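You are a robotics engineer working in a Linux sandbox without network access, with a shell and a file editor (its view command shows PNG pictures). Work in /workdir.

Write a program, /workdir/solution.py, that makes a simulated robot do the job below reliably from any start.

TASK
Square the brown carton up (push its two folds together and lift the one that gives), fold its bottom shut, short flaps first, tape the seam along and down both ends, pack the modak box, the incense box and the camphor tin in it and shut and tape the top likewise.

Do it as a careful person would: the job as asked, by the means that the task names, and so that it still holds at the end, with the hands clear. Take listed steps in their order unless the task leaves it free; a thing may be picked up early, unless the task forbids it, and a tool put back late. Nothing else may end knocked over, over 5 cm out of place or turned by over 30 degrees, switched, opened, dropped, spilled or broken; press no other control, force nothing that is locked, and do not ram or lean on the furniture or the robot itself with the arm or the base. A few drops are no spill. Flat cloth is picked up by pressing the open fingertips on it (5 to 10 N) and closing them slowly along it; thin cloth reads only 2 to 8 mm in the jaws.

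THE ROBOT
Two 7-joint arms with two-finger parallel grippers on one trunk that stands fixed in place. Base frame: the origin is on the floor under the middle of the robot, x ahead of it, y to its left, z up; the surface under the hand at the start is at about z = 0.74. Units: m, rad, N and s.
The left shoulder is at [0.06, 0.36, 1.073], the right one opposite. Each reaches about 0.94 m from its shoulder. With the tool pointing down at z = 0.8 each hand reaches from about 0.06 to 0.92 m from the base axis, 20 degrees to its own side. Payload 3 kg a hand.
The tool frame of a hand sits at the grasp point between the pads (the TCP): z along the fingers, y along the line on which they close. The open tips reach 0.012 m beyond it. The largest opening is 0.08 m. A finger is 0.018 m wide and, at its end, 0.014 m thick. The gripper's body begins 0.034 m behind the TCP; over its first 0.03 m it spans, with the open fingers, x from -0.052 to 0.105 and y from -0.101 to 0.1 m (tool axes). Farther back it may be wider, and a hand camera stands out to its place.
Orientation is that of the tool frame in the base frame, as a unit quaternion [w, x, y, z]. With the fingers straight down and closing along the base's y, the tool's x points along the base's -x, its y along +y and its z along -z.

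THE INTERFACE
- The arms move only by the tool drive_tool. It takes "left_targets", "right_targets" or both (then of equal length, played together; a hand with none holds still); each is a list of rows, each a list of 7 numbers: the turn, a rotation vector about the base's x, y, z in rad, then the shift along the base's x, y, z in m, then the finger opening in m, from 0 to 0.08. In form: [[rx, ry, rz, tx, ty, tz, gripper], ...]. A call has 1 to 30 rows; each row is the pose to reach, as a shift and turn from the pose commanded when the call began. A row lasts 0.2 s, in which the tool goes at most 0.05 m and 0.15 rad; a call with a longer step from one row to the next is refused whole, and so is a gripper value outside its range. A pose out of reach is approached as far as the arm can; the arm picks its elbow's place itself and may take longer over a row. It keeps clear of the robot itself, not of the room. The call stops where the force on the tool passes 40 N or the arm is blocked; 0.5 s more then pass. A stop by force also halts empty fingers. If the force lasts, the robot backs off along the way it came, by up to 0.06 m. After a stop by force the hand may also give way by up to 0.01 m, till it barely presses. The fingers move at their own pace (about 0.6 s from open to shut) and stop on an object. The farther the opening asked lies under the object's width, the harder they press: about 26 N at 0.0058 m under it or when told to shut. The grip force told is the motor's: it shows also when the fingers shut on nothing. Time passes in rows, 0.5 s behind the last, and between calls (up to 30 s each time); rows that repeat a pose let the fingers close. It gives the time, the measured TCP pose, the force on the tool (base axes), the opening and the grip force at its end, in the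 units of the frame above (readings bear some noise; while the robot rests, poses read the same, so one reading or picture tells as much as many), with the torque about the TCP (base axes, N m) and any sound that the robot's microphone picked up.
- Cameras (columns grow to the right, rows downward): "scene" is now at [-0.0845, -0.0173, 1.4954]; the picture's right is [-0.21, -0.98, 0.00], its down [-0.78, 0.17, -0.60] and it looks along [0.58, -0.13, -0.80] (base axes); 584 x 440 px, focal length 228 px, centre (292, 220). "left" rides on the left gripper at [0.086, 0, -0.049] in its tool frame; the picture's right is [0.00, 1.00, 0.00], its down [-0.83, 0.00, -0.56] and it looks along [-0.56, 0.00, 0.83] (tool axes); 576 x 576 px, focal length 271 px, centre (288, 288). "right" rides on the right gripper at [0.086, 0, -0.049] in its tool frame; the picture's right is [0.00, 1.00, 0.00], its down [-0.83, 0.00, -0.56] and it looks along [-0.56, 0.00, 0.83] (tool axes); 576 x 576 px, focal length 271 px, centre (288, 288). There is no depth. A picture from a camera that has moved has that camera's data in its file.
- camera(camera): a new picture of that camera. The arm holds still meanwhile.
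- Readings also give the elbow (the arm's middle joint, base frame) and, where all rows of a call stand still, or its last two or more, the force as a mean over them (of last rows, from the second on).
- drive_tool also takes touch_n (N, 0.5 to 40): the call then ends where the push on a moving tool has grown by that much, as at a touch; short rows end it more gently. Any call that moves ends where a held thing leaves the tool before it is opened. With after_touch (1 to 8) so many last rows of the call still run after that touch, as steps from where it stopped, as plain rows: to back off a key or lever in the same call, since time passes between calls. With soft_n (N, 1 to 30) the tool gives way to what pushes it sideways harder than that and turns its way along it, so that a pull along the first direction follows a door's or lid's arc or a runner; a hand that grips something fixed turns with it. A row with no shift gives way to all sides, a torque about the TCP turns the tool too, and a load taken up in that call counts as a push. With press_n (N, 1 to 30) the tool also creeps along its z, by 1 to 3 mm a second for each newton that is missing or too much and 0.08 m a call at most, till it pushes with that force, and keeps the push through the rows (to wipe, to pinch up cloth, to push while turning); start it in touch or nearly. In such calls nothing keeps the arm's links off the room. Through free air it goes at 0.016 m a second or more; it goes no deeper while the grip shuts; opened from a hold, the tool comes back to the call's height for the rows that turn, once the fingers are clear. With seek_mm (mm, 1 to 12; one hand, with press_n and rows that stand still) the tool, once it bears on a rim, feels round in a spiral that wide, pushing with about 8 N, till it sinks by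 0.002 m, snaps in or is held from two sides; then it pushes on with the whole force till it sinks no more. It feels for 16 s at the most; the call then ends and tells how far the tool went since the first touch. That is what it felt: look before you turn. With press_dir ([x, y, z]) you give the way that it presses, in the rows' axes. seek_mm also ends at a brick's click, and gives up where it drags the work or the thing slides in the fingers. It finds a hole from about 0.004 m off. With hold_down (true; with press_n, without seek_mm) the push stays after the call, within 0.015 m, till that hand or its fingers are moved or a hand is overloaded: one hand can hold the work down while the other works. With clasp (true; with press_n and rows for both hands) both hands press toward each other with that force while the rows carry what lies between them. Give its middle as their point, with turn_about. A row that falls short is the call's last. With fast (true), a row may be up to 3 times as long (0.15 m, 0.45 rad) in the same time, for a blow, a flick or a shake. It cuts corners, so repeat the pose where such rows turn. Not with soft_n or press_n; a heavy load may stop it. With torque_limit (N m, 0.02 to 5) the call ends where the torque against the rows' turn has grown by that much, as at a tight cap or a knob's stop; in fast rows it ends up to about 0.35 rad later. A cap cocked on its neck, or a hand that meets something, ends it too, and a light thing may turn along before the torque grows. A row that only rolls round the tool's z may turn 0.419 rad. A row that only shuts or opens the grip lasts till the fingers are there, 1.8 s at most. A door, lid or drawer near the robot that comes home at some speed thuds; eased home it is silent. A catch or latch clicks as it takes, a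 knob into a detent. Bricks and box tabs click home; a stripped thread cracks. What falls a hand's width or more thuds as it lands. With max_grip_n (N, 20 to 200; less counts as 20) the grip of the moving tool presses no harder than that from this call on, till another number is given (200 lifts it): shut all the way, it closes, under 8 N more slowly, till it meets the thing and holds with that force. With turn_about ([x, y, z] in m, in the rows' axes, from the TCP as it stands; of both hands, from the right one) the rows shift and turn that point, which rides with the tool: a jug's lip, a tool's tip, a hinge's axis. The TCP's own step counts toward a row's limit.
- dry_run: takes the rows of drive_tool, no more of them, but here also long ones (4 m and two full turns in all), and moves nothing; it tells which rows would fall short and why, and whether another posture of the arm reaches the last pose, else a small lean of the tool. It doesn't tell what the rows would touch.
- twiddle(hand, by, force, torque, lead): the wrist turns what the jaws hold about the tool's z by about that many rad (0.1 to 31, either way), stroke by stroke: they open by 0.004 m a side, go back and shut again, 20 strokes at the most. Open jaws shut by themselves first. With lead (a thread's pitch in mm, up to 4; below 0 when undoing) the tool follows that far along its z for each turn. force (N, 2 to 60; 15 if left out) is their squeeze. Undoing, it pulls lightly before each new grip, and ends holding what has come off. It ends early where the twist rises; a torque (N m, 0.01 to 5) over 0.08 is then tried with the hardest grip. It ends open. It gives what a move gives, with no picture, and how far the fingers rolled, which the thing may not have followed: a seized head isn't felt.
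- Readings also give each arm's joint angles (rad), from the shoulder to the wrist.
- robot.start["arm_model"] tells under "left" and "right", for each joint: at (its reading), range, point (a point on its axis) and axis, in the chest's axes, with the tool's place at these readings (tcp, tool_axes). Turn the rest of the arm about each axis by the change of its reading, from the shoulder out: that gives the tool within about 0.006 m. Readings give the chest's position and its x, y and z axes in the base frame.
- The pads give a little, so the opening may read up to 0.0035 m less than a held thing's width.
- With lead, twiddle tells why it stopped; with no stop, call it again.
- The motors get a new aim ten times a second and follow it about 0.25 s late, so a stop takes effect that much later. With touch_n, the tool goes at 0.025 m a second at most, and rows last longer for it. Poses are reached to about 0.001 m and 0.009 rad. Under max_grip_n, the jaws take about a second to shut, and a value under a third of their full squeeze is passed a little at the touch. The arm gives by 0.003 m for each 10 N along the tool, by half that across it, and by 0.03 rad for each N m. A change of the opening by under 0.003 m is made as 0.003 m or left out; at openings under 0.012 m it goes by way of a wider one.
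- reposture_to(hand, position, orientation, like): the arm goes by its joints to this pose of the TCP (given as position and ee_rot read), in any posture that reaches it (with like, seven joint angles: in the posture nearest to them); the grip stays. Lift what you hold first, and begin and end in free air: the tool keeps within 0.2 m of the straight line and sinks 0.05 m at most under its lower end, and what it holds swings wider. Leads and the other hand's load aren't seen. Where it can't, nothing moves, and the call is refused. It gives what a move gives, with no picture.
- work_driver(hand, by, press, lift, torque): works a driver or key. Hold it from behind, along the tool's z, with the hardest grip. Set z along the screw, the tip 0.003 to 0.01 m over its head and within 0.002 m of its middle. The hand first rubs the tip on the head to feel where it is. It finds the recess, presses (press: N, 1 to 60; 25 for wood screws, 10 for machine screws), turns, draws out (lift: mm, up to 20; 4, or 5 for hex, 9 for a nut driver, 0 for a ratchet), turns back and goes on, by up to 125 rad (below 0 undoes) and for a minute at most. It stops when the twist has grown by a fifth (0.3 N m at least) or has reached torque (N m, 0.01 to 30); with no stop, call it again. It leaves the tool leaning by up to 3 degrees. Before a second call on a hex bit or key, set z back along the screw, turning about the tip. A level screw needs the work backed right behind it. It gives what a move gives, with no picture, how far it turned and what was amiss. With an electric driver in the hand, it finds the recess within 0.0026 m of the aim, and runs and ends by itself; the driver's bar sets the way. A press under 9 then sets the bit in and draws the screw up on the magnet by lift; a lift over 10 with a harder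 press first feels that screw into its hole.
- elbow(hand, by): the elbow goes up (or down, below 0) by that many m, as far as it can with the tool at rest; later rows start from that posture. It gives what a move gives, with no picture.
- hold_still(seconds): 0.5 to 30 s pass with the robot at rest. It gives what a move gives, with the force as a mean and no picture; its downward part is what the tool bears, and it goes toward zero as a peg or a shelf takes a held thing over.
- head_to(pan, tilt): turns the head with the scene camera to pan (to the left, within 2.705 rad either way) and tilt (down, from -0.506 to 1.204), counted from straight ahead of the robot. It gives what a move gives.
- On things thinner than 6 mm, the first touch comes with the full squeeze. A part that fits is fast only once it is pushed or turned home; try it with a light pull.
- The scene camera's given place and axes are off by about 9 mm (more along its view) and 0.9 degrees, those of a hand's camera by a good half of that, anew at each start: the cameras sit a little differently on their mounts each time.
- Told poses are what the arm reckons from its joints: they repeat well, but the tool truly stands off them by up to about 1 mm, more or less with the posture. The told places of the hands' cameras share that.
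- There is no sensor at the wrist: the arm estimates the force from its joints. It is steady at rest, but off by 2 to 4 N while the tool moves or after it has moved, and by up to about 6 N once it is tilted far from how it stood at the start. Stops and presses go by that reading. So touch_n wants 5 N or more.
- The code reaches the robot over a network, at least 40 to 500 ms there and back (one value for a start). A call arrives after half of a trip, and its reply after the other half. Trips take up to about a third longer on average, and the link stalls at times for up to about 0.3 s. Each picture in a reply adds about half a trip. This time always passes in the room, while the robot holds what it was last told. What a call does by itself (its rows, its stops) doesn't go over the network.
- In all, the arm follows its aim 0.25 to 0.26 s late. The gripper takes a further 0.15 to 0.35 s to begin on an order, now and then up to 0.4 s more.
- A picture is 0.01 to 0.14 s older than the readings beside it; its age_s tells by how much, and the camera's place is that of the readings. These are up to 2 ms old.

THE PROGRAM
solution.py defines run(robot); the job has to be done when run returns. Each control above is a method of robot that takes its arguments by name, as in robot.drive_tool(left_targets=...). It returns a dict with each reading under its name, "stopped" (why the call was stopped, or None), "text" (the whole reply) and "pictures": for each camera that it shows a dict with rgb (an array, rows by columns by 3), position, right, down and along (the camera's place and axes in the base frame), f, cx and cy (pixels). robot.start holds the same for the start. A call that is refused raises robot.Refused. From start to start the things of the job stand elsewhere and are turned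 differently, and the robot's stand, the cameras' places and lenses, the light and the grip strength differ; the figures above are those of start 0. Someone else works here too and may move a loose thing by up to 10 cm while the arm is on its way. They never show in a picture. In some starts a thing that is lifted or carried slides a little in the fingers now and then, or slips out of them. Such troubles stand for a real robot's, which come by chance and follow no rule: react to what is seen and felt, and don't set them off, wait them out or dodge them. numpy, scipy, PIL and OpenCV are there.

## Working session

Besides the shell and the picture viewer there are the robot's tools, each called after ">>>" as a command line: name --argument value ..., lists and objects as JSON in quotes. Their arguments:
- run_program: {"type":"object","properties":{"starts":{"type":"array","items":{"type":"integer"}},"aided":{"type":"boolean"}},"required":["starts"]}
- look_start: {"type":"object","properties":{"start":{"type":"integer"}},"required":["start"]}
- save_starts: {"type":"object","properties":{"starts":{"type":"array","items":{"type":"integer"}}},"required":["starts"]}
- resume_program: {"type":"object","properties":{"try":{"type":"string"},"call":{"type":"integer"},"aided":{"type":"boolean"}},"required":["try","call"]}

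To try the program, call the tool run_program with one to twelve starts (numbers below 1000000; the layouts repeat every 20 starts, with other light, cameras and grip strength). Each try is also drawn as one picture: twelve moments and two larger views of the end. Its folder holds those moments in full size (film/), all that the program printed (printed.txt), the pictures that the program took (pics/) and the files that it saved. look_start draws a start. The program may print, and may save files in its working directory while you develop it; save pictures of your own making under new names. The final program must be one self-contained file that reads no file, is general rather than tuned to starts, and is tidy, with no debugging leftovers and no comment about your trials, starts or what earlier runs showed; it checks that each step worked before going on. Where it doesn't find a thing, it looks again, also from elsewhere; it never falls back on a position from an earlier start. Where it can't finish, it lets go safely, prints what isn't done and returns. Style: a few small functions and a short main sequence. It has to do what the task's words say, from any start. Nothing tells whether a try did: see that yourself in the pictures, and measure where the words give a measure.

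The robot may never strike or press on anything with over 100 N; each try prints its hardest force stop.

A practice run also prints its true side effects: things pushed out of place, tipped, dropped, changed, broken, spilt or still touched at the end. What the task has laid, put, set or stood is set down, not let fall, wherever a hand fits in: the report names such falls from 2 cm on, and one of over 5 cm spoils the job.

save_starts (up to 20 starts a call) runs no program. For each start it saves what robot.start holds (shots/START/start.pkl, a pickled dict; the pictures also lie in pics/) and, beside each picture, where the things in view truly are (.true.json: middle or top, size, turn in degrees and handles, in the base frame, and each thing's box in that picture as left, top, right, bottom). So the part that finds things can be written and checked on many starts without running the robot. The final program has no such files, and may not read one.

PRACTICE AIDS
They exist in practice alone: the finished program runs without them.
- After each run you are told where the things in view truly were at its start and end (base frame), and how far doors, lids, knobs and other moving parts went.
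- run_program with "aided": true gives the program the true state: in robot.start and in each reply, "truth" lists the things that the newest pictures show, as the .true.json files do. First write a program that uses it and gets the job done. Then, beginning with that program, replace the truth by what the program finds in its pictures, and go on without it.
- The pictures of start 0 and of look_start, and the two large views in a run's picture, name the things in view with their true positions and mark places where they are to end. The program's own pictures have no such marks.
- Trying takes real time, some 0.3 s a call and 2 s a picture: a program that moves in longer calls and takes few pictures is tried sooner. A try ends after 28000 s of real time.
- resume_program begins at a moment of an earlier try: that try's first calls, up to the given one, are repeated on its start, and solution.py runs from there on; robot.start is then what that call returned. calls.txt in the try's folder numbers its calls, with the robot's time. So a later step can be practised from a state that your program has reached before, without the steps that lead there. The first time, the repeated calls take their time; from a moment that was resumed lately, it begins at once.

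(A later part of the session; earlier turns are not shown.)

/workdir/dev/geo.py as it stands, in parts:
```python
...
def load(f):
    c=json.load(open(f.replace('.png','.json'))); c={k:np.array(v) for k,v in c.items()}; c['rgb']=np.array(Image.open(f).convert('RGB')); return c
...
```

```bash
cd /workdir/dev; cat e2.py e6.py e7.py e8.py
```

```text
def run(robot):
    b = Bot(robot)
    x=.46; R=down(-90); g=.05; z0=.754
    b.go(left=[(V(x,.15,1.0),R,g),(V(x,-.012,.85),),(V(x,-.012,z0),)], right=[(V(x,-.39,1.0),R,g),(V(x,-.39,.85),),(V(x,-.39,z0),)], quiet=True)
    b.pic('right')
    def rep(t): print(t, 'FR', b.force('right'),'FL', b.force('left'),end=''); b.tr()
    b.go(right=(V(x,-.368,z0),), left=(V(x,-.032,z0),), step=.005, quiet=True)
    b.go(right=(V(x,-.370,z0),), left=(V(x,-.0315,z0),), step=.005, quiet=True)
    b.go(right=(V(x,-.3695,z0),), left=(V(x,-.031,z0),), step=.005, quiet=True)
    def poses(th, yB, sq=0., back=0.):
        t=th*D; u=V(0,-np.cos(t),np.sin(t)); n=V(0,np.sin(t),np.cos(t))
        B=V(x,yB,.744); C=B-V(0,.2,0)+.14*u
        pr=C+V(0,-.009-.0035*np.sin(t)+sq-back,.005-.012*min(1,max(0,th-30)/50))
        phi=np.clip((th-35)*.7,0,40); Rl=rot(X,-phi)@R
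        h=np.clip((th-35)/55,0,1)*.032
        corner=B+u*h/np.sin(t)+n*.0035*min(1,th/35)+V(0,0,-.002)
        pl=corner-Rl@V(-.009,0,.012)+V(0,-sq,0)
        return (pl,Rl),(pr,R)
    def to(L,**k):
        P=[poses(*a) for a in L]
        b.go(left=[p[0] for p in P], right=[p[1] for p in P], step=.006, quiet=True, **k)
    to([(2,-.03,.0115)]); rep('sq')
    to([(a,-.03,.0115) for a in (3,4,5,6,8,10)]); rep(10)
    to([(a,-.03-(a-10)*.00133,.0115*max(0.1,1-(a-10)/20)) for a in range(13,35,3)]); rep(34)
    for A in (50,66,78,90):
        to([(a,-.062-(a-34)*.001,0.001) for a in range(A-8,A+1,4)]); rep(A)
    b.pic('scene')
    for k in (.005,.01,.02,.04,.07):
        to([(90,-.118,0,k)]); rep('rel')
    b.call('hold_still',seconds=10); rep('wait')
    b.pic('scene')
def run(robot):
    b = Bot(robot)
    def rep(t): print(t, 'FL', b.force('left'),b.last['left_gripper_width'],end=''); b.tr()
    G=lambda a: rot(Y,a)@rot(Z,-25)@frame(X,Z)
    R=G(30); p=V(.411,-.255,.838)-.058*(rot(Y,30)@X); pa=p-V(0,0,.006)
    b.go(right=[(b.cmd['right'][0]+V(0,0,.1),),(V(.45,-.62,1.1),)])
    b.go(left=[(b.cmd['left'][0]+V(0,.02,.2),),(V(.33,-.15,1.02),G(60),.08),(pa-.06*R[:,2]+V(0,0,.05),R),(pa-.05*R[:,2],)])
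    b.pic('left')
    b.go(left=(pa,),step=.015); rep('at')
    b.go(left=[(None,None,0.04),(p,None,0.02),(None,None,0.)]); b.go(left=(None,None,0.)); rep('shut'); b.pic('left')
    b.go(left=[(p+V(0,0,.04),),(V(.40,-.23,.97),G(55)),(V(.50,-.2,1.02),G(90))],step=.02,turn=.08); rep('up'); b.pic('scene'); rep('')
    b.go(left=(V(.50,-.2,.966),),step=.008); rep('down'); b.pic('scene'); rep('')
def run(robot):
    b = Bot(robot)
    def rep(t): print(t, 'FL', b.force('left'),'FR', b.force('right'),b.last['left_gripper_width'],b.last['right_gripper_width'],end=''); b.tr()
    b.go(left=[(b.cmd['left'][0]+V(0,0,.004),),(None,None,.03),(None,),(None,),(None,),(b.cmd['left'][0]+V(0,.02,.05),)]); rep('free')
    RL=rot(X,-30)@down(-90); RR=rot(X,30)@down(90)
    pl=V(.5,-.178,.968); pr=V(.402,-.239,.968)
    b.go(left=[(pl+V(0,.02,.04),RL)],right=[(V(.42,-.45,1.1),down(0),.03),(V(.40,-.35,1.05),RR),(pr+V(0,-.02,.04),)])
    b.go(left=(pl,),right=(pr,),step=.01); b.go(left=(None,None,0.),right=(None,None,0.)); rep('grip')
    def P(th):
        d=.14*V(np.sin(th*D)-np.sin(43*D),np.cos(43*D)-np.cos(th*D),0)
        return pl+d*V(.3,.7,0)+V(0,0,.004), pr-d*V(.7,.3,0)+V(0,0,.004)
    th=43
    for T in (70,90,110,130,140):
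        L=[P(a) for a in np.linspace(th,T,6)]; th=T
        b.go(left=[(l[0],) for l in L],right=[(l[1],) for l in L],step=.006); rep(T)
    b.pic('scene')
    L=[P(a) for a in np.linspace(th,95,8)]
    b.go(left=[(l[0],) for l in L],right=[(l[1],) for l in L],step=.006); rep(95)
    b.go(right=[(None,None,.04),(None,),(None,),(None,),(b.cmd['right'][0]+V(0,-.03,.06),)]); rep('free'); b.pic('scene')
def run(robot):
    b = Bot(robot)
    def rep(t): print(t, 'FL', b.force('left'),'FR', b.force('right'),end=''); b.tr()
    b.go(left=[(None,None,.04),(None,),(None,),(None,),(b.cmd['left'][0]+V(0,.03,.08),)]); rep('free')
    C=V(.445,-.183,.903); Q=rot(Z,2.2)
    def P(s,d,h,t=42,x=-.02): # s=+1 left
        return C+Q@V(x,s*d,h), Q@rot(X,-s*t)@down(0), 0.
    b.go(left=[P(1,.14,.14),P(1,.125,.05)],right=[P(-1,.14,.14),P(-1,.125,.05)])
    def arc(th,r):
        t=th*D; return .1-r*np.sin(t)+.014*np.cos(t), r*np.cos(t)+.014*np.sin(t)
    def to(L):
        b.go(left=[P(1,*arc(*a)) for a in L],right=[P(-1,*arc(*a)) for a in L],step=.01)
    to([(0,.045),(15,.045),(30,.045)]); rep(30)
    to([(45,.04),(60,.04)]); rep(60)
    to([(75,.035),(90,.035)]); rep(90); b.pic('scene')
    b.go(left=P(1,.12,.07),right=P(-1,.12,.07),step=.015); rep('rel')
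    b.go(left=P(1,*arc(60,.04)),right=P(-1,*arc(60,.04)),step=.015)
    to([(75,.035),(90,.035),(105,.032),(120,.03)]); rep(120)
    to([(135,.03)]); rep(135); b.pic('scene')
    b.go(left=P(1,.12,.07),right=P(-1,.12,.07),step=.015); rep('rel');b.pic('scene')
```

```bash
cd /workdir/dev; cat e11.py e12.py; cat k3.py k4.py
```

```text
def run(robot):
    b = Bot(robot)
    def rep(t): print(t, 'FL', b.force('left'),'FR', b.force('right'),end=''); b.tr()
    C=V(.444,-.183,.907); Q=rot(Z,2.4)
    def P(x,y,h,R,g=None): return C+Q@V(x,y,h)-Q@R@V(0,0,.012),Q@R,g   # fingertip
    A=rot(Y,5)@down(0); B=rot(Y,35)@rot(X,10)@down(179); A2=down(-90)
    b.go(left=[(b.cmd['left'][0]+V(0,.02,.1),),P(-.072,.05,.12,A2,.03)],right=[(b.cmd['right'][0]+V(0,-.02,.1),),(V(.5,-.5,1.1),down(60))])
    b.go(left=P(-.072,.0,.045,A2),step=.02); b.go(left=(None,None,0.)); b.go(left=P(-.072,0,.05,A2))
    C=V(.45,-.16,.907); Q=rot(Z,-40)
    b.go(left=P(-.072,0,.05,A2),step=.02,turn=.08); b.go(left=P(-.072,0,.045,A2)); b.go(left=[(None,None,.03)]); b.go(left=[P(-.072,0,.12,A2),P(-.072,.2,.15,A2)])
    c,yaw=b.box(); print(c,yaw); C=V(c[0],c[1],.907); Q=rot(Z,yaw)
    b.go(left=P(-.03,0,.12,A,.08),right=[P(.16,-.1,.14,B)]); b.go(left=P(-.03,0,-.027,A),step=.012); rep('hold')
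    def arc(th,r):
        t=th*D; return .072-r*np.sin(t)+.012*np.cos(t), r*np.cos(t)+.003*np.sin(t)
    yb=-.04
    def to(L): return b.go(right=[P(arc(*a)[0],yb,arc(*a)[1],B) for a in L],step=.01)
    b.go(right=[P(.11,yb,.1,B),P(.10,yb,.055,B)])
    to([(0,.055),(15,.052),(35,.048)]); rep(35)
    b.go(left=P(-.035,0,-.002,A),step=.01)
    to([(45,.045),(60,.04)]); rep(60)
    b.go(left=[P(-.035,.02,.03,A),P(-.035,.05,.09,A),P(-.04,.12,.12,A)]); rep('left off')
    to([(75,.037),(88,.035)]); b.go(right=P(.037,yb,-.005,B),step=.01); rep(88)
    A2=rot(X,-25)@down(-90); y=.05
    b.go(left=[P(-.04,.12,.12,A2),P(-.05,y,.1,A2),P(-.05,y,.055,A2)])
    def arc2(th,r):
        t=th*D; return P(-.072+r*np.sin(t)-.002*np.cos(t)+.04,y,r*np.cos(t)+.003*np.sin(t),A2)
    b.go(left=[arc2(*a) for a in [(0,.055),(15,.051),(30,.046),(45,.04)]],step=.01); rep('45')
    b.go(left=[arc2(*a) for a in [(60,.036),(75,.033),(88,.032),(100,.032)]],step=.01); rep('88')
    b.go(right=[P(.05,yb,.06,B),P(.1,-.2,.2,down(90))]); rep('off')
    b.go(left=[P(0,y,.09,A2),P(-.05,.25,.15,A2)],step=.03); rep('free'); print(b.box())
def run(robot):
    b = Bot(robot)
    def rep(t): print(t, 'FL', b.force('left'),'FR', Q.T@b.force('right'),'T',Q.T@V(*b.last['right_ft_torque']),[l[:90] for l in b.last['text'].split('\n') if 'sound' in l or 'heard' in l],end=''); b.tr()
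    C=V(.437,-.152,.907); Q=rot(Z,-48)
    T=-Q@Y
    def G(s,h,be):
        u=-Z*np.cos(be*D)-T*np.sin(be*D); v=-T*np.cos(be*D)+Z*np.sin(be*D); M=np.column_stack([-u,v,-np.cross(u,v)])
        return C+T*s+Z*h-.195*u+.034*v, M
    b.go(left=(b.cmd['left'][0]-V(0,0,.005),))
    b.go(right=[G(-.15,-.035,-18),G(-.135,-.047,-18)],step=.01); rep('near')
    b.go(right=G(-.116,-.047,-18),step=.005); rep('116')
    b.go(right=G(-.108,-.047,-18),step=.005); rep('108')
    b.go(right=G(-.108,-.02,-18),step=.005); rep('up')
    b.go(right=G(-.108,0,-18),step=.005); rep('up')
    b.go(right=[G(-.107,.006,-18),G(-.102,.011,-18),G(-.09,.011,-18)],step=.003); rep('edge')
    b.go(right=[G(-.05,.011,-18)],step=.005); rep('top'); b.pic('scene')
    b.go(right=[G(-.05,.04,-18)],step=.005); rep('lift'); b.pic('scene')
    p,R=b.pose('left'); b.go(left=[(p+V(0,0,.06),),(p+V(-.05,.1,.1),)])
    b.go(left=b.cam_pose(C-T*.1,C-T*.2-Q@X*.15+Z*.05,T)); b.pic('left')
from k4 import *
import sys
qr0=[0.23,0.13,-0.61,2.73,0.23,0.31,-0.77]; ql0=[0.618,-0.241,0.105,2.344,0.028,1.037,0.705]
def leaf(C,x0):
    e=unit(V(.193,0,.265)); best=9
    for k,(a,b,r) in C.items():
        for p in (a,b):
            q=p-V(x0,0,.74); t=np.clip(q@e,0,.328); d=q-t*e; d[1]=0
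            best=min(best,np.linalg.norm(d)-r)
    return best
def marg(h,q): A=ARM[h]; return np.minimum(q-A.rng[:,0],A.rng[:,1]-q).min()
def err(h,q,p): return np.linalg.norm(ARM[h].fk(q)[0]-p)
def test(t,Tdeg,c,d,top,lam=35):
    Rg=rot(Y,-t)@np.diag([-1,1,-1.]); T=rot(Z,Tdeg)@X; w=np.cross(Z,T); C=V(*c,top); Q=rot(Z,Tdeg+90)
    def P(s,h,be):
        u=-Z*np.cos(be*D)-T*np.sin(be*D); v=-T*np.cos(be*D)+Z*np.sin(be*D); G=np.column_stack([u,v,np.cross(u,v)])
        return C+T*s+Z*h-.196*u+.035*v, G@Rg
    G0=rot(Z,10); W=[(V(.42,-.526,.8),G0@Rg),(V(.42,-.526,1.05),G0@Rg),P(0.05,.1,0),P(-.13,.06,-15)]
    W+=[P(-.12,-.05,-15),P(-.1,.012,-15),P(-.06,.012,-10),P(0,.012,0),P(.1,.012,10),P(.112,-.05,42),P(.112,-.05,25)]
    o=follow('right',W,qr0,.005)[4:]; W=W[4:]; CR=[caps('right',q,Rg.T) for q in o]
    s='R m %.2f e %.3f self %.3f leaf %.3f'%(min(marg('right',q) for q in o),max(err('right',q,w_[0]) for q,w_ in zip(o,W)),min(selfclear(k) for k in CR)[0],min(leaf(k,c[0]+d) for k in CR))
    for psi in(-45,45):
        R=lambda ps:Q@rot(Z,ps)@rot(Y,-lam)@down(0)
        WL=[(V(.45,.1,1.05),down(0)),(C+T*.05+Z*.1,R(psi)),(C+T*.05+Z*.01,R(psi)),(C-w*.06+Z*.01-T*.0,R(0))]
        ol=follow('left',WL,ql0,.005)[2:]
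        cl=[clear(caps('left',ol[i>2]),CR[i])for i in range(7)]
        big=[clear({k:v for k,v in caps('left',ol[i>2]).items()},{k:v for k,v in CR[i].items() if k not in('roll','nose','handle')})for i in range(7)]
        s+=' | L m %.2f e %.3f gun %.3f %s/%s arm %.3f %s/%s'%(min(marg('left',q) for q in ol),err('left',ol[0],WL[2][0]),*min(cl),*min(big))
    return s
if __name__=='__main__':
  for c,d in(((.37,-.15),.22),((.43,-.22),.28),((.51,-.15),.25)):
   for top in(.909,.842):
    for t in (0,20):
      for Td in(-100,-115,-130):
        print(c,top,t,Td,test(t,Td,c,d,top))
from caps import *
def follow(h,W,q,null=0.,wt=None):
    A=ARM[h]; cur=A.fk(q)[:2]; out=[]
    for p,R in W:
        d=rv(R@cur[1].T); k=int(max(1,np.linalg.norm(p-cur[0])/.02,np.linalg.norm(d)/.07))
        for j in range(1,k+1):
            q,e,m=A.ik(cur[0]+(p-cur[0])*j/k,Rot.from_rotvec(d*j/k).as_matrix()@cur[1],q,it=10,null=null)
        cur=(p,R); out.append(q)
    return out
def mk(C,Q):
    T=-Q@Y
    def G(s,h,be):
        u=-Z*np.cos(be*D)-T*np.sin(be*D); v=-T*np.cos(be*D)+Z*np.sin(be*D); M=np.column_stack([-u,v,-np.cross(u,v)])
        return C+T*s+Z*h-.195*u+.034*v, M
    return G
if __name__=='__main__':
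  pg=V(.381,-.533,.769)+.04*rot(Z,10)@X; q0=[0.23,0.13,-0.61,2.73,0.23,0.31,-0.77]
  for null in(0,.005,.02,.05):
    G=mk(V(.449,-.183,.907),rot(Z,-2))
    print(null,follow('right',[(pg,down(10)),(pg+V(0,0,.3),down(10)),G(.2,.08,0),G(-.15,.08,-10),G(-.15,-.05,-20)],q0,null)[-1].round(2),'true [ 0.78  1.09 -0.51  0.93  1.32  2.62  1.13]')
    G=mk(V(.452,-.164,.907),rot(Z,-45))
    print(null,follow('right',[(pg,down(10)),(pg+V(0,0,.3),down(10)),G(.05,.1,0),G(-.14,.08,-10),G(-.14,-.04,-20)],q0,null)[-1].round(2),'true [ 0.39  0.92 -0.24  1.17  1.43  2.12  1.3 ]')
  q=[0.39,0.92,-0.24,1.17,1.43,2.12,1.3]; print(ARM['right'].fk(q)[2]); print({k:(v[0].round(2),v[1].round(2)) for k,v in caps('right',q).items() if k in('fb','l6','l7')})
  import json; print([t for t in json.load(open('/workdir/shots/15/pics/000_scene.true.json')) if 'leaf' in t['name']])
```

```bash
cd /workdir/dev; cat kin.py caps.py geo.py layouts.py; cat e10.py; cat build.sh mont.py sc.py
```

```text
import pickle, numpy as np
from lib import *
ST=pickle.load(open('/workdir/shots/15/start.pkl','rb'))
class Arm:
    def __init__(s,h):
        m=ST['arm_model'][h]; c=np.array(ST['chest position']); s.h=h
        s.at=np.array(m['at']); s.rng=np.array(m['range']); s.pt=np.array(m['point'])+c; s.ax=np.array([unit(a) for a in m['axis']])
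        s.tcp=np.array(m['tcp'])+c; s.R=Rot.from_matrix(np.array(m['tool_axes']).T).as_matrix()
    def fk(s,q):
        R=np.eye(3); t=np.zeros(3); P=[];A=[]
        for i in range(7):
            p=R@s.pt[i]+t; a=R@s.ax[i]; P.append(p);A.append(a)
            d=q[i]-s.at[i]; K=np.array([[0,-a[2],a[1]],[a[2],0,-a[0]],[-a[1],a[0],0]]); Q=np.eye(3)+np.sin(d)*K+(1-np.cos(d))*K@K
            R=Q@R; t=Q@(t-p)+p
        return R@s.tcp+t,R@s.R,np.array(P),np.array(A)
    def ik(s,p,R,q,it=60,null=0.05):
        q=np.array(q,float); mid=s.rng.mean(1); half=(s.rng[:,1]-s.rng[:,0])/2
        for k in range(it):
            p0,R0,P,A=s.fk(q); e=np.r_[p-p0,.3*rv(R@R0.T)]
            J=np.vstack([np.cross(A,p0-P).T,.3*A.T]); Ji=J.T@np.linalg.inv(J@J.T+1e-4*np.eye(6))
            x=(q-mid)/half; g=-np.sign(x)*np.abs(x)**3*null*4
            dq=Ji@e+(np.eye(7)-Ji@J)@g*(k<it-8); dq*=min(1,.3/np.abs(dq).max())
            q=np.clip(q+dq,s.rng[:,0],s.rng[:,1])
        p0,R0,P,A=s.fk(q); err=np.linalg.norm(np.r_[p-p0,.3*rv(R@R0.T)])
        return q,err,np.minimum(q-s.rng[:,0],s.rng[:,1]-q).min()
    def path(s,W,q,verbose=True):
        cur=s.fk(q)[:2]; out=[]
        for p,R in W:
            d=rv(R@cur[1].T); k=int(max(1,np.linalg.norm(p-cur[0])/.04,np.linalg.norm(d)/.15)); worst=0;mm=9
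            for j in range(1,k+1):
                q,e,m=s.ik(cur[0]+(p-cur[0])*j/k,Rot.from_rotvec(d*j/k).as_matrix()@cur[1],q,it=14); worst=max(worst,e);mm=min(mm,m)
            cur=(p,R); out.append((q,worst,mm))
            if verbose: P=s.fk(q)[2]; print(np.round(p,3),'q',np.round(q,2),'err %.3f marg %.2f'%(worst,mm),'elb',np.round(P[3],2),'wr',np.round(P[5],2))
        return out
ARM={h:Arm(h) for h in('left','right')}
if __name__=='__main__':
    print(ARM['right'].fk([-0.138,-0.278,-0.199,2.567,-0.072,0.85,-0.283])[:2])
    q=[-0.138,-0.278,-0.199,2.567,-0.072,0.85,-0.283]
    for yaw in (0,30,60,90,120):
        print('tool z yaw',yaw)
        Q=rot(Z,yaw); s_=Q@Y; R0=frame(Q@X,-s_); c=V(.45,-.13,.84); W=[(V(.45,-.4,1.05),down(10))]
        for sp,a in((-.11,45),(-.1,20),(.1,0),(.11,-45)):
            u=s_*np.sin(a*D)-Z*np.cos(a*D); R=frame(Q@X,np.cross(-(Q@X),u)); W.append((c+s_*sp-.19*u,R))
        ARM['right'].path(W,q)
from kin import *
def caps(h,q,gun=None):
    p,R,P,A=ARM[h].fk(q); sg=SG[h]
    S=P[1]; W=P[5]; a3=A[2]*np.sign(A[2]@(P[3]-S)); a5=A[4]*np.sign(A[4]@(W-P[3])); z=R[:,2]; y=R[:,1]; x=R[:,0]
    F=p-z*.2104
    C={'base':(V(S[0],S[1],.78),S,.07),'sh':(S-.06*A[1],S+.06*A[1],.065),'up':(S,S+.3*a3,.06),'elb':(P[3]-.06*A[3],P[3]+.06*A[3],.06),
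       'fa':(W-.37*a5,W-.21*a5,.06),'fb':(W-.2*a5+.06*sg*A[5],W+.085*sg*A[5],.04),'l6':(W-.01*sg*A[5],W+.07*sg*A[5],.052),'l67':(W,F,.05),
       'l7':(F,F+.085*z,.047),'l7b':(F-.035*z,F,.056),'hand':(p-.066*z-.072*y,p-.066*z+.072*y,.032),'fing':(p-.03*z,p,.018),'cam':(p+.093*x-.066*z,p+.03*x-.095*z,.016),'con':(p-.036*x-.065*z,p-.036*x-.066*z,.022)}
    if gun is not None:
        u,v,w=(R@gun).T
        C['handle']=(p-.08*u,p+.03*u,.022); C['roll']=(p+.082*u+.027*v,p+.083*u+.027*v,.06); C['nose']=(p+.13*u-.02*v,p+.19*u-.033*v,.025)
    return C
SG={'left':-1,'right':1}
def segd(a,b,c,d):
    t=np.linspace(0,1,9)[:,None]; P=a+(b-a)*t; e=d-c; s=np.clip((P-c)@e/(e@e),0,1)[:,None]
    return np.linalg.norm(P-c-s*e,axis=1).min()
def clear(C1,C2):
    return min((segd(a,b,c,d)-r-s,n,m) for n,(a,b,r) in C1.items() for m,(c,d,s) in C2.items())
def selfclear(C):
    return clear({k:v for k,v in C.items() if k in('base','sh','up')},{k:v for k,v in C.items() if k in('l6','l7','hand','cam','handle','roll','nose','fb')})
def draw(c,Cs,im):
    import cv2
    from geo import proj
    for C in Cs:
        for n,(a,b,r) in C.items():
            for t in np.linspace(0,1,4):
                P=a+(b-a)*t; z=(P-c['position'])@c['along']
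                if z>.05: cv2.circle(im,tuple(int(k*2) for k in proj(c,P)),int(2*c['f']*r/z),(255,0,0) if n!='fb' else (0,0,255),1)
if __name__=='__main__':
    from geo import *
    import cv2
    c=load('/workdir/runs/021_start15/pics/130_scene.png'); im=cv2.resize(c['rgb'],None,fx=2,fy=2)
    ql=[0.05,-0.12,0.88,2.33,0.19,0.76,-0.57]; qr=[0.44,0.67,-0.11,1.29,0.82,2.63,0.94]
    print(ARM['left'].fk(ql)[2],ARM['left'].fk(ql)[3])
    draw(c,[caps('left',ql),caps('right',qr)],im); Image.fromarray(im).save('/workdir/pics/a.png'); print(clear(caps('left',ql),caps('right',qr)))
import json,numpy as np
from PIL import Image
np.set_printoptions(precision=4,suppress=True,linewidth=200)
def load(f):
    c=json.load(open(f.replace('.png','.json'))); c={k:np.array(v) for k,v in c.items()}; c['rgb']=np.array(Image.open(f).convert('RGB')); return c
def ray(c,u,v):
    d=c['along']+c['right']*(u-c['cx'])/c['f']+c['down']*(v-c['cy'])/c['f']; return d/np.linalg.norm(d)
def hit(c,u,v,z):
    d=ray(c,u,v); return c['position']+d*(z-c['position'][2])/d[2]
def tri(obs):
    A=np.zeros((3,3));b=np.zeros(3)
    for c,u,v in obs:
        d=ray(c,u,v);M=np.eye(3)-np.outer(d,d);A+=M;b+=M@c['position']
    return np.linalg.solve(A,b)
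def proj(c,p):
    d=np.asarray(p)-c['position']; z=d@c['along']; return np.stack([c['cx']+c['f']*(d@c['right'])/z,c['cy']+c['f']*(d@c['down'])/z],-1)
import json,numpy as np,cv2,pickle
from geo import *
tiles=[]
S=400 # px per m
for s in range(20):
    c=load(f'/workdir/shots/{s}/pics/000_scene.png'); T=json.load(open(f'/workdir/shots/{s}/pics/000_scene.true.json')); T=T if isinstance(T,list) else T['things']
    xs=np.arange(.95,.15,-1/S); ys=np.arange(.42,-.78,-1/S)
    P=np.stack([*np.meshgrid(xs,ys,indexing='ij'),np.full((len(xs),len(ys)),.74)],-1); uv=proj(c,P).astype('f4')
    im=cv2.remap(c['rgb'],uv[...,0],uv[...,1],cv2.INTER_CUBIC).copy()
    px=lambda p:(int((.42-p[1])*S),int((.95-p[0])*S))
    for t in T:
        if 'size' in t and 'centre' in t:
            a=np.radians(t['yaw']);u=np.array([np.cos(a),np.sin(a)]);v=np.array([-u[1],u[0]]);c0=np.array(t['centre'][:2])
            cv2.polylines(im,[np.array([px(c0+i*u*t['size'][0]/2+j*v*t['size'][1]/2) for i,j in((1,1),(1,-1),(-1,-1),(-1,1))])],True,(0,255,255),1)
    for x in (.3,.5,.7):
        for y in(.2,0,-.2,-.4,-.6): cv2.circle(im,px((x,y)),2,(255,0,0) if y else (0,0,255),-1)
    cv2.putText(im,str(s),(5,22),0,.8,(255,0,0),2); tiles.append(im)
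M=np.vstack([np.hstack(tiles[i*4:i*4+4]) for i in range(5)]); Image.fromarray(M).save('/workdir/pics/a.png'); print(M.shape)
def run(robot):
    b = Bot(robot)
    def rep(t): print(t, 'FL', b.force('left'),'FR', b.force('right'),[l[:90] for l in b.last['text'].split('\n') if 'sound' in l or 'heard' in l],end=''); b.tr()
    C=V(.452,-.164,.907); Q=rot(Z,-45)
    def P(x,y,h,R,g=None): return C+Q@V(x,y,h)-Q@R@V(0,0,.012),Q@R,g   # fingertip
    u0=rot(Z,10)@X; pg=V(.381,-.533,.769)+.04*u0
    RL=frame(V(1,0,-1),-Y)
    b.go(left=[(V(.45,.1,1.1),down(-130),0.),(V(.45,.1,1.1),down(-220)),P(-.15,.1,.12,RL)],right=[(pg+V(0,0,.25),down(10),.06),(pg+V(0,0,.06),)]); b.go(right=(pg,),step=.015); b.go(right=(None,None,0.)); b.go(right=(pg+V(0,0,.3),))
    T=-Q@Y
    def G(s,h,be):
        u=-Z*np.cos(be*D)-T*np.sin(be*D); v=-T*np.cos(be*D)+Z*np.sin(be*D); M=np.column_stack([-u,v,-np.cross(u,v)])
        return C+T*s+Z*h-.195*u+.034*v, M
    b.go(right=[G(.05,.1,0),G(-.14,.08,-10),G(-.14,-.05,-20)]); b.show()
    if b.go(left=[P(-.1,-.06,.09,RL),P(.035,-.06,.07,RL)]): return
    b.show()
    b.go(left=P(.02,-.06,.025,RL),step=.01); rep('a')
    b.go(left=P(.01,-.06,.003,RL),step=.01); rep('b')
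    b.go(left=P(.01,-.06,-.003,RL),step=.01); rep('c'); b.pic('scene'); b.pic('left'); b.pic('right')
#!/bin/bash
cd /workdir/dev; cat "$@" > ../solution.py; python3 -m py_compile ../solution.py
import sys,glob
from PIL import Image, ImageDraw
out=sys.argv[1]; cols=int(sys.argv[2]); sc=float(sys.argv[3]); fs=sys.argv[4:]
ims=[Image.open(f).convert('RGB') for f in fs]
ims=[im.resize((int(im.width*sc),int(im.height*sc)),Image.LANCZOS) for im in ims]
w=max(i.width for i in ims);h=max(i.height for i in ims)
M=Image.new('RGB',(w*cols,h*((len(ims)+cols-1)//cols)))
for i,im in enumerate(ims):
    ImageDraw.Draw(im).text((3,3),fs[i].split('/')[-1],fill=(255,255,0),stroke_width=1,stroke_fill=(0,0,0)); M.paste(im,((i%cols)*w,(i//cols)*h))
M.save('/workdir/pics/'+out+'.png')
import sys,glob,os
from PIL import Image
import subprocess
run=sorted(glob.glob('/workdir/runs/*'))[-1] if sys.argv[1]=='-' else glob.glob('/workdir/runs/'+sys.argv[1]+'*')[0]
n=int(sys.argv[2]); fs=sorted(glob.glob(run+'/pics/*.png')); fs=fs[-n:] if len(sys.argv)<4 else fs[-n:][:int(sys.argv[3])]; out=[]
for f in fs:
    im=Image.open(f)
    if 'scene' in f: im=im.crop((190,70,430,310)).resize((576,576),Image.LANCZOS)
    o='/tmp/'+os.path.basename(f); im.save(o); out.append(o)
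subprocess.run(['python3','/workdir/dev/mont.py','a',str(min(len(out),3 if len(out) in(3,5,6,9) else 4)),'0.85']+out)
```

```bash
cd /workdir; python -c "
import json
T=json.load(open('shots/15/pics/000_scene.true.json'))
print(T.keys())
for t in T['things']: print(t)
"; ls pics; ls runs/025_start15 runs/025_start15/*/
```

```text
dict_keys(['time_s', 'things'])
{'name': 'modak box', 'centre': [0.37, 0.11, 0.76], 'size': [0.1, 0.055, 0.04], 'yaw': -90.0, 'tilt': 0, 'foot_top_z': [0.74, 0.78], 'box': [232, 228, 265, 251]}
{'name': 'brown carton inside', 'top': [0.417, -0.13, 0.813], 'size': [0.188, 0.128], 'yaw': -90.0}
{'name': 'incense box', 'centre': [0.47, 0.11, 0.755], 'size': [0.085, 0.045, 0.03], 'yaw': -90.0, 'tilt': 0, 'foot_top_z': [0.74, 0.77], 'box': [237, 208, 262, 224]}
{'name': 'camphor tin', 'centre': [0.57, 0.11, 0.757], 'size': [0.049, 0.049, 0.035], 'yaw': -90.0, 'tilt': 0, 'foot_top_z': [0.74, 0.775], 'box': [243, 187, 257, 202]}
{'name': 'carton leaflet', 'centre': [0.76, -0.18, 0.873], 'size': [0.42, 0.193, 0.265], 'yaw': -90.0, 'tilt': 0, 'foot_top_z': [0.74, 1.005], 'box': [264, 91, 379, 178]}
{'name': 'brown carton back top flap', 'centre': [0.543, -0.27, 0.751], 'handles': [[0.571, -0.27, 0.751]], 'moves': 'turns', 'axis': [0.0, 1.0, 0.0], 'pivot': [0.508, -0.27, 0.751], 'now': 0.0, 'shut_open': [90.0, 0.0], 'box': [324, 186, 379, 203]}
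{'name': 'brown carton back wall', 'centre': [0.46, -0.27, 0.751], 'moves': 'turns', 'axis': [-1.0, 0.0, 0.0], 'pivot': [0.46, -0.37, 0.749], 'now': 178.0, 'shut_open': [90.0, 0.0], 'box': [326, 200, 388, 225]}
{'name': 'brown carton front top flap', 'centre': [0.543, -0.13, 0.742], 'handles': [[0.571, -0.13, 0.742]], 'moves': 'turns', 'axis': [0.0, -1.0, 0.0], 'pivot': [0.508, -0.13, 0.742], 'now': 0.0, 'shut_open': [90.0, 0.0]}
{'name': 'red tape gun', 'centre': [0.47, -0.5, 0.769], 'size': [0.307, 0.125, 0.058], 'yaw': 10.0, 'tilt': 0, 'foot_top_z': [0.74, 0.798], 'handles': [[0.381, -0.533, 0.769]], 'box': [395, 166, 453, 239]}
{'name': 'brown carton left top flap', 'centre': [0.539, -0.1, 0.748], 'handles': [[0.567, -0.1, 0.748]], 'moves': 'turns', 'axis': [0.0, 1.0, -0.03], 'pivot': [0.504, -0.1, 0.748], 'now': 0.0, 'shut_open': [90.0, 0.0], 'box': [288, 190, 326, 207]}
{'name': 'brown carton back bottom flap', 'centre': [0.376, -0.27, 0.751], 'handles': [[0.349, -0.302, 0.751]], 'moves': 'turns', 'axis': [0.0, -1.0, 0.0], 'pivot': [0.411, -0.27, 0.751], 'now': 0.0, 'shut_open': [90.0, 0.0], 'box': [332, 221, 393, 243]}
{'name': 'brown carton left wall', 'centre': [0.46, -0.1, 0.748], 'moves': 'turns', 'axis': [-1.0, 0.0, 0.0], 'pivot': [0.46, -0.17, 0.749], 'now': 2.0, 'shut_open': [90.0, 0.0], 'box': [288, 204, 330, 228]}
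{'name': 'brown carton front bottom flap', 'centre': [0.376, -0.13, 0.742], 'handles': [[0.348, -0.098, 0.742]], 'moves': 'turns', 'axis': [0.0, 1.0, 0.0], 'pivot': [0.411, -0.13, 0.742], 'now': 0.0, 'shut_open': [90.0, 0.0], 'box': [291, 226, 351, 247]}
{'name': 'brown carton left bottom flap', 'centre': [0.38, -0.1, 0.748], 'handles': [[0.352, -0.122, 0.749]], 'moves': 'turns', 'axis': [0.0, -1.0, 0.03], 'pivot': [0.415, -0.1, 0.748], 'now': 0.0, 'shut_open': [90.0, 0.0], 'box': [291, 224, 333, 246]}
a.png
leaf.png
m_left0.png
m_left1.png
m_right0.png
m_right1.png
m_scene0.png
m_scene1.png
runs/025_start15:
calls.txt
film
film.png
pics
printed.txt
solution.py

runs/025_start15/film/:
00_206s.png
01_219s.png
02_219s.png
03_231s.png
04_231s.png
05_244s.png
06_244s.png
07_250s.png
08_250s.png
09_253s.png
10_253s.png
11_258s.png

runs/025_start15/pics/:
136_right.json
136_right.png
146_scene.json
146_scene.png
148_scene.json
148_scene.png
151_left.json
151_left.png
```

View /workdir/runs/025_start15/film.png

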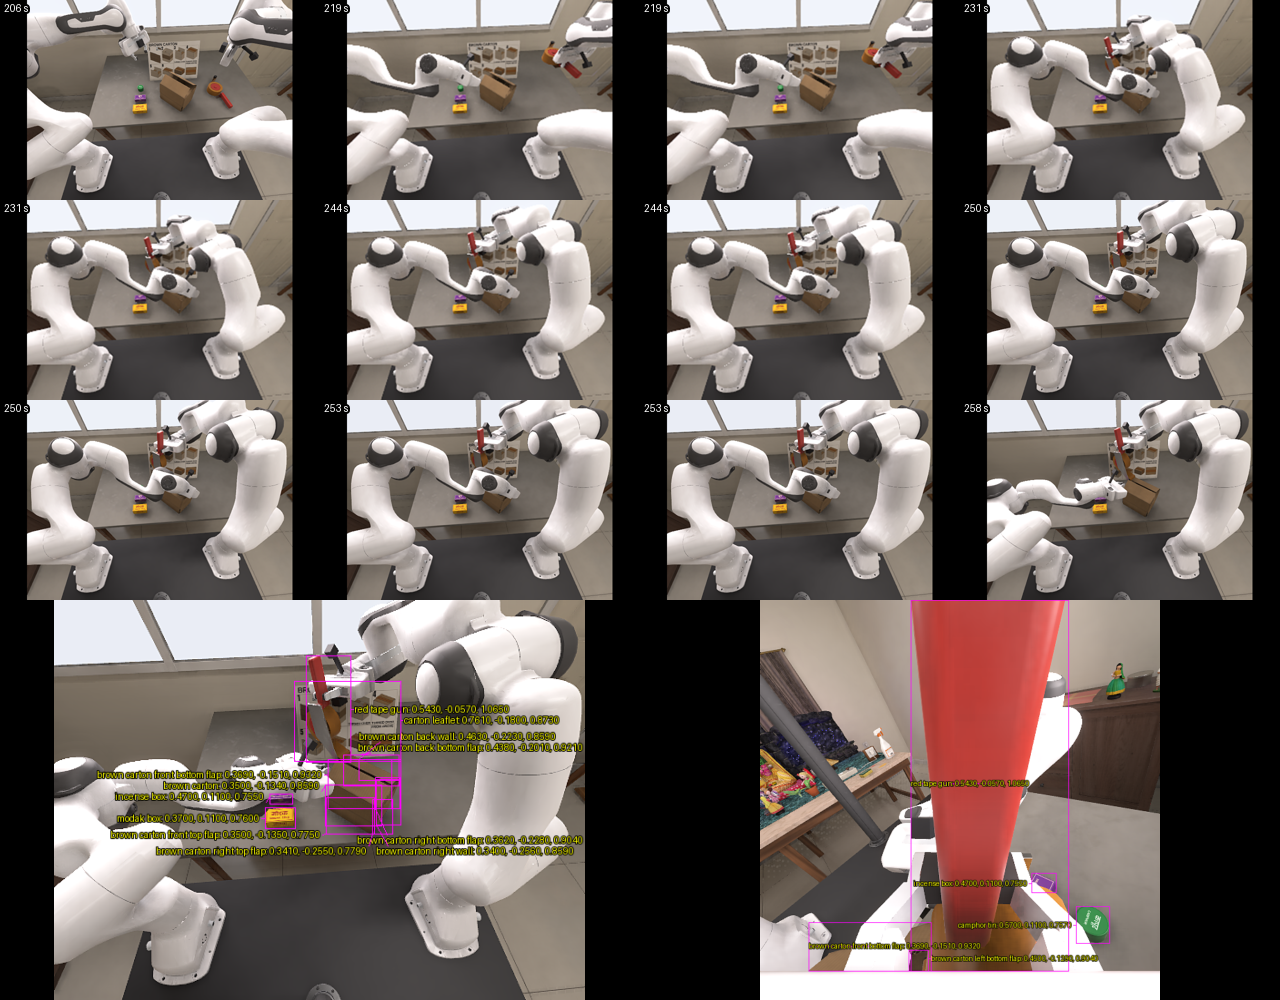

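View /workdir/pics/leaf.png

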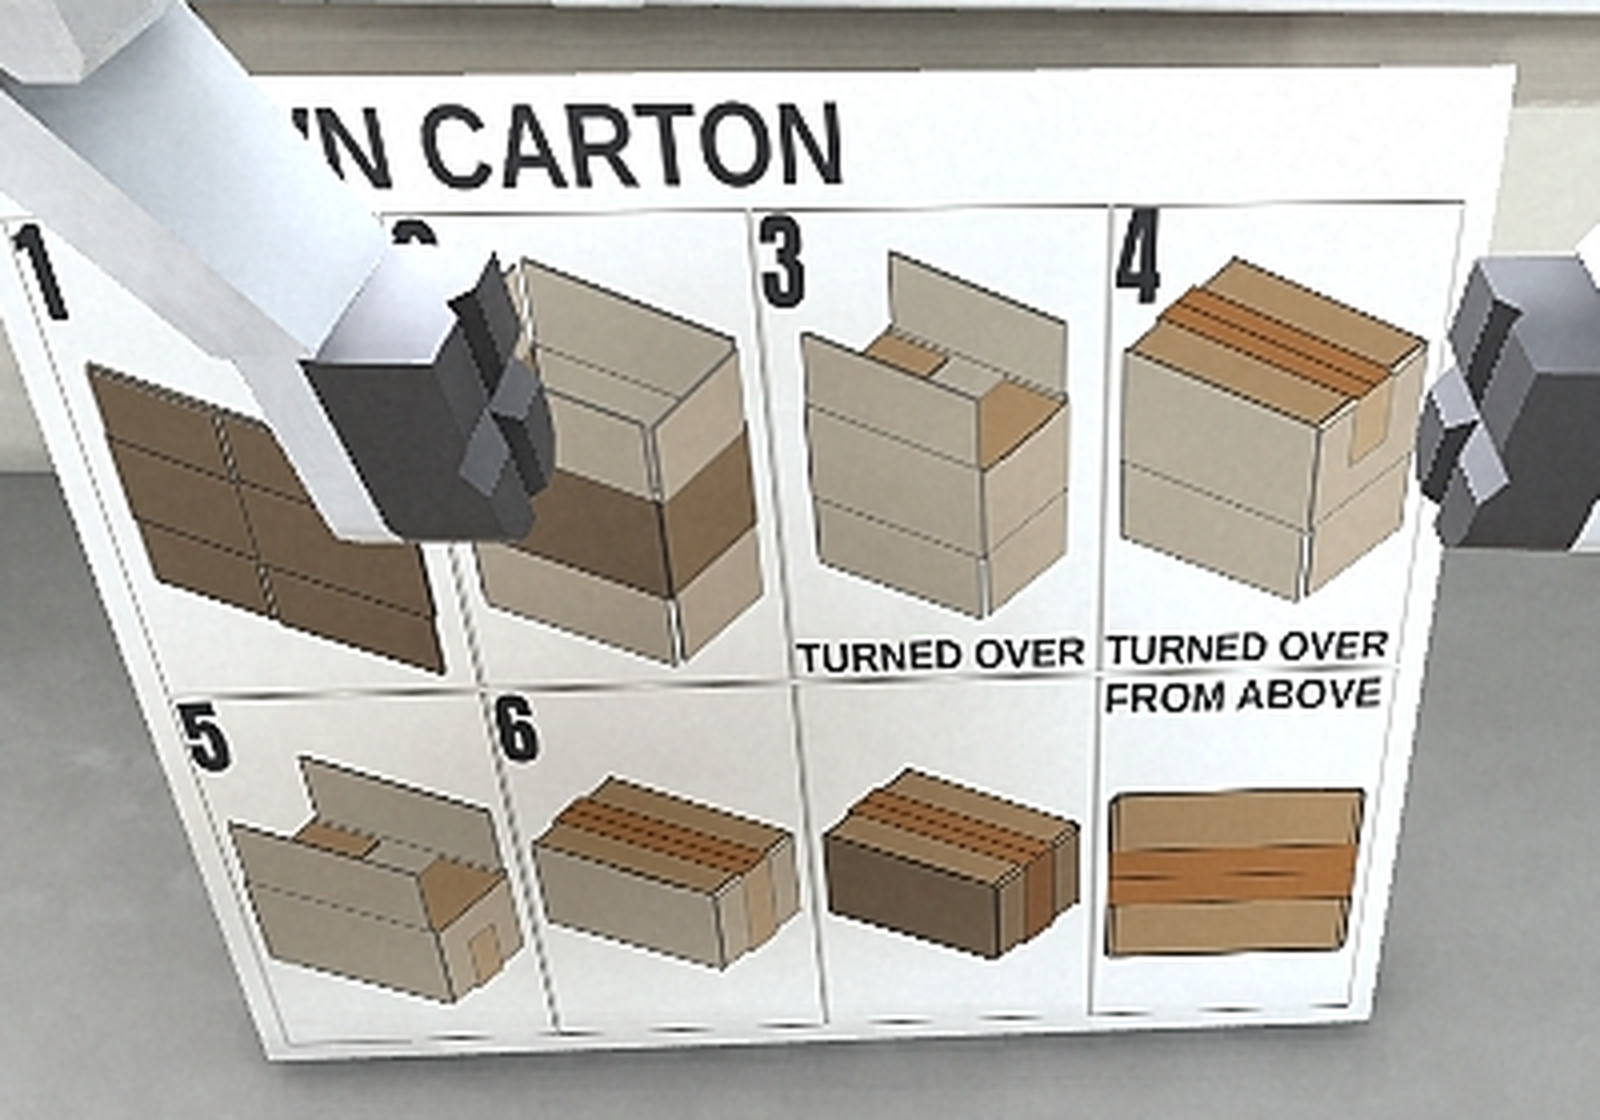

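```bash
cd /workdir/dev; python layouts.py
```

```text
(1600, 1920, 3)
```

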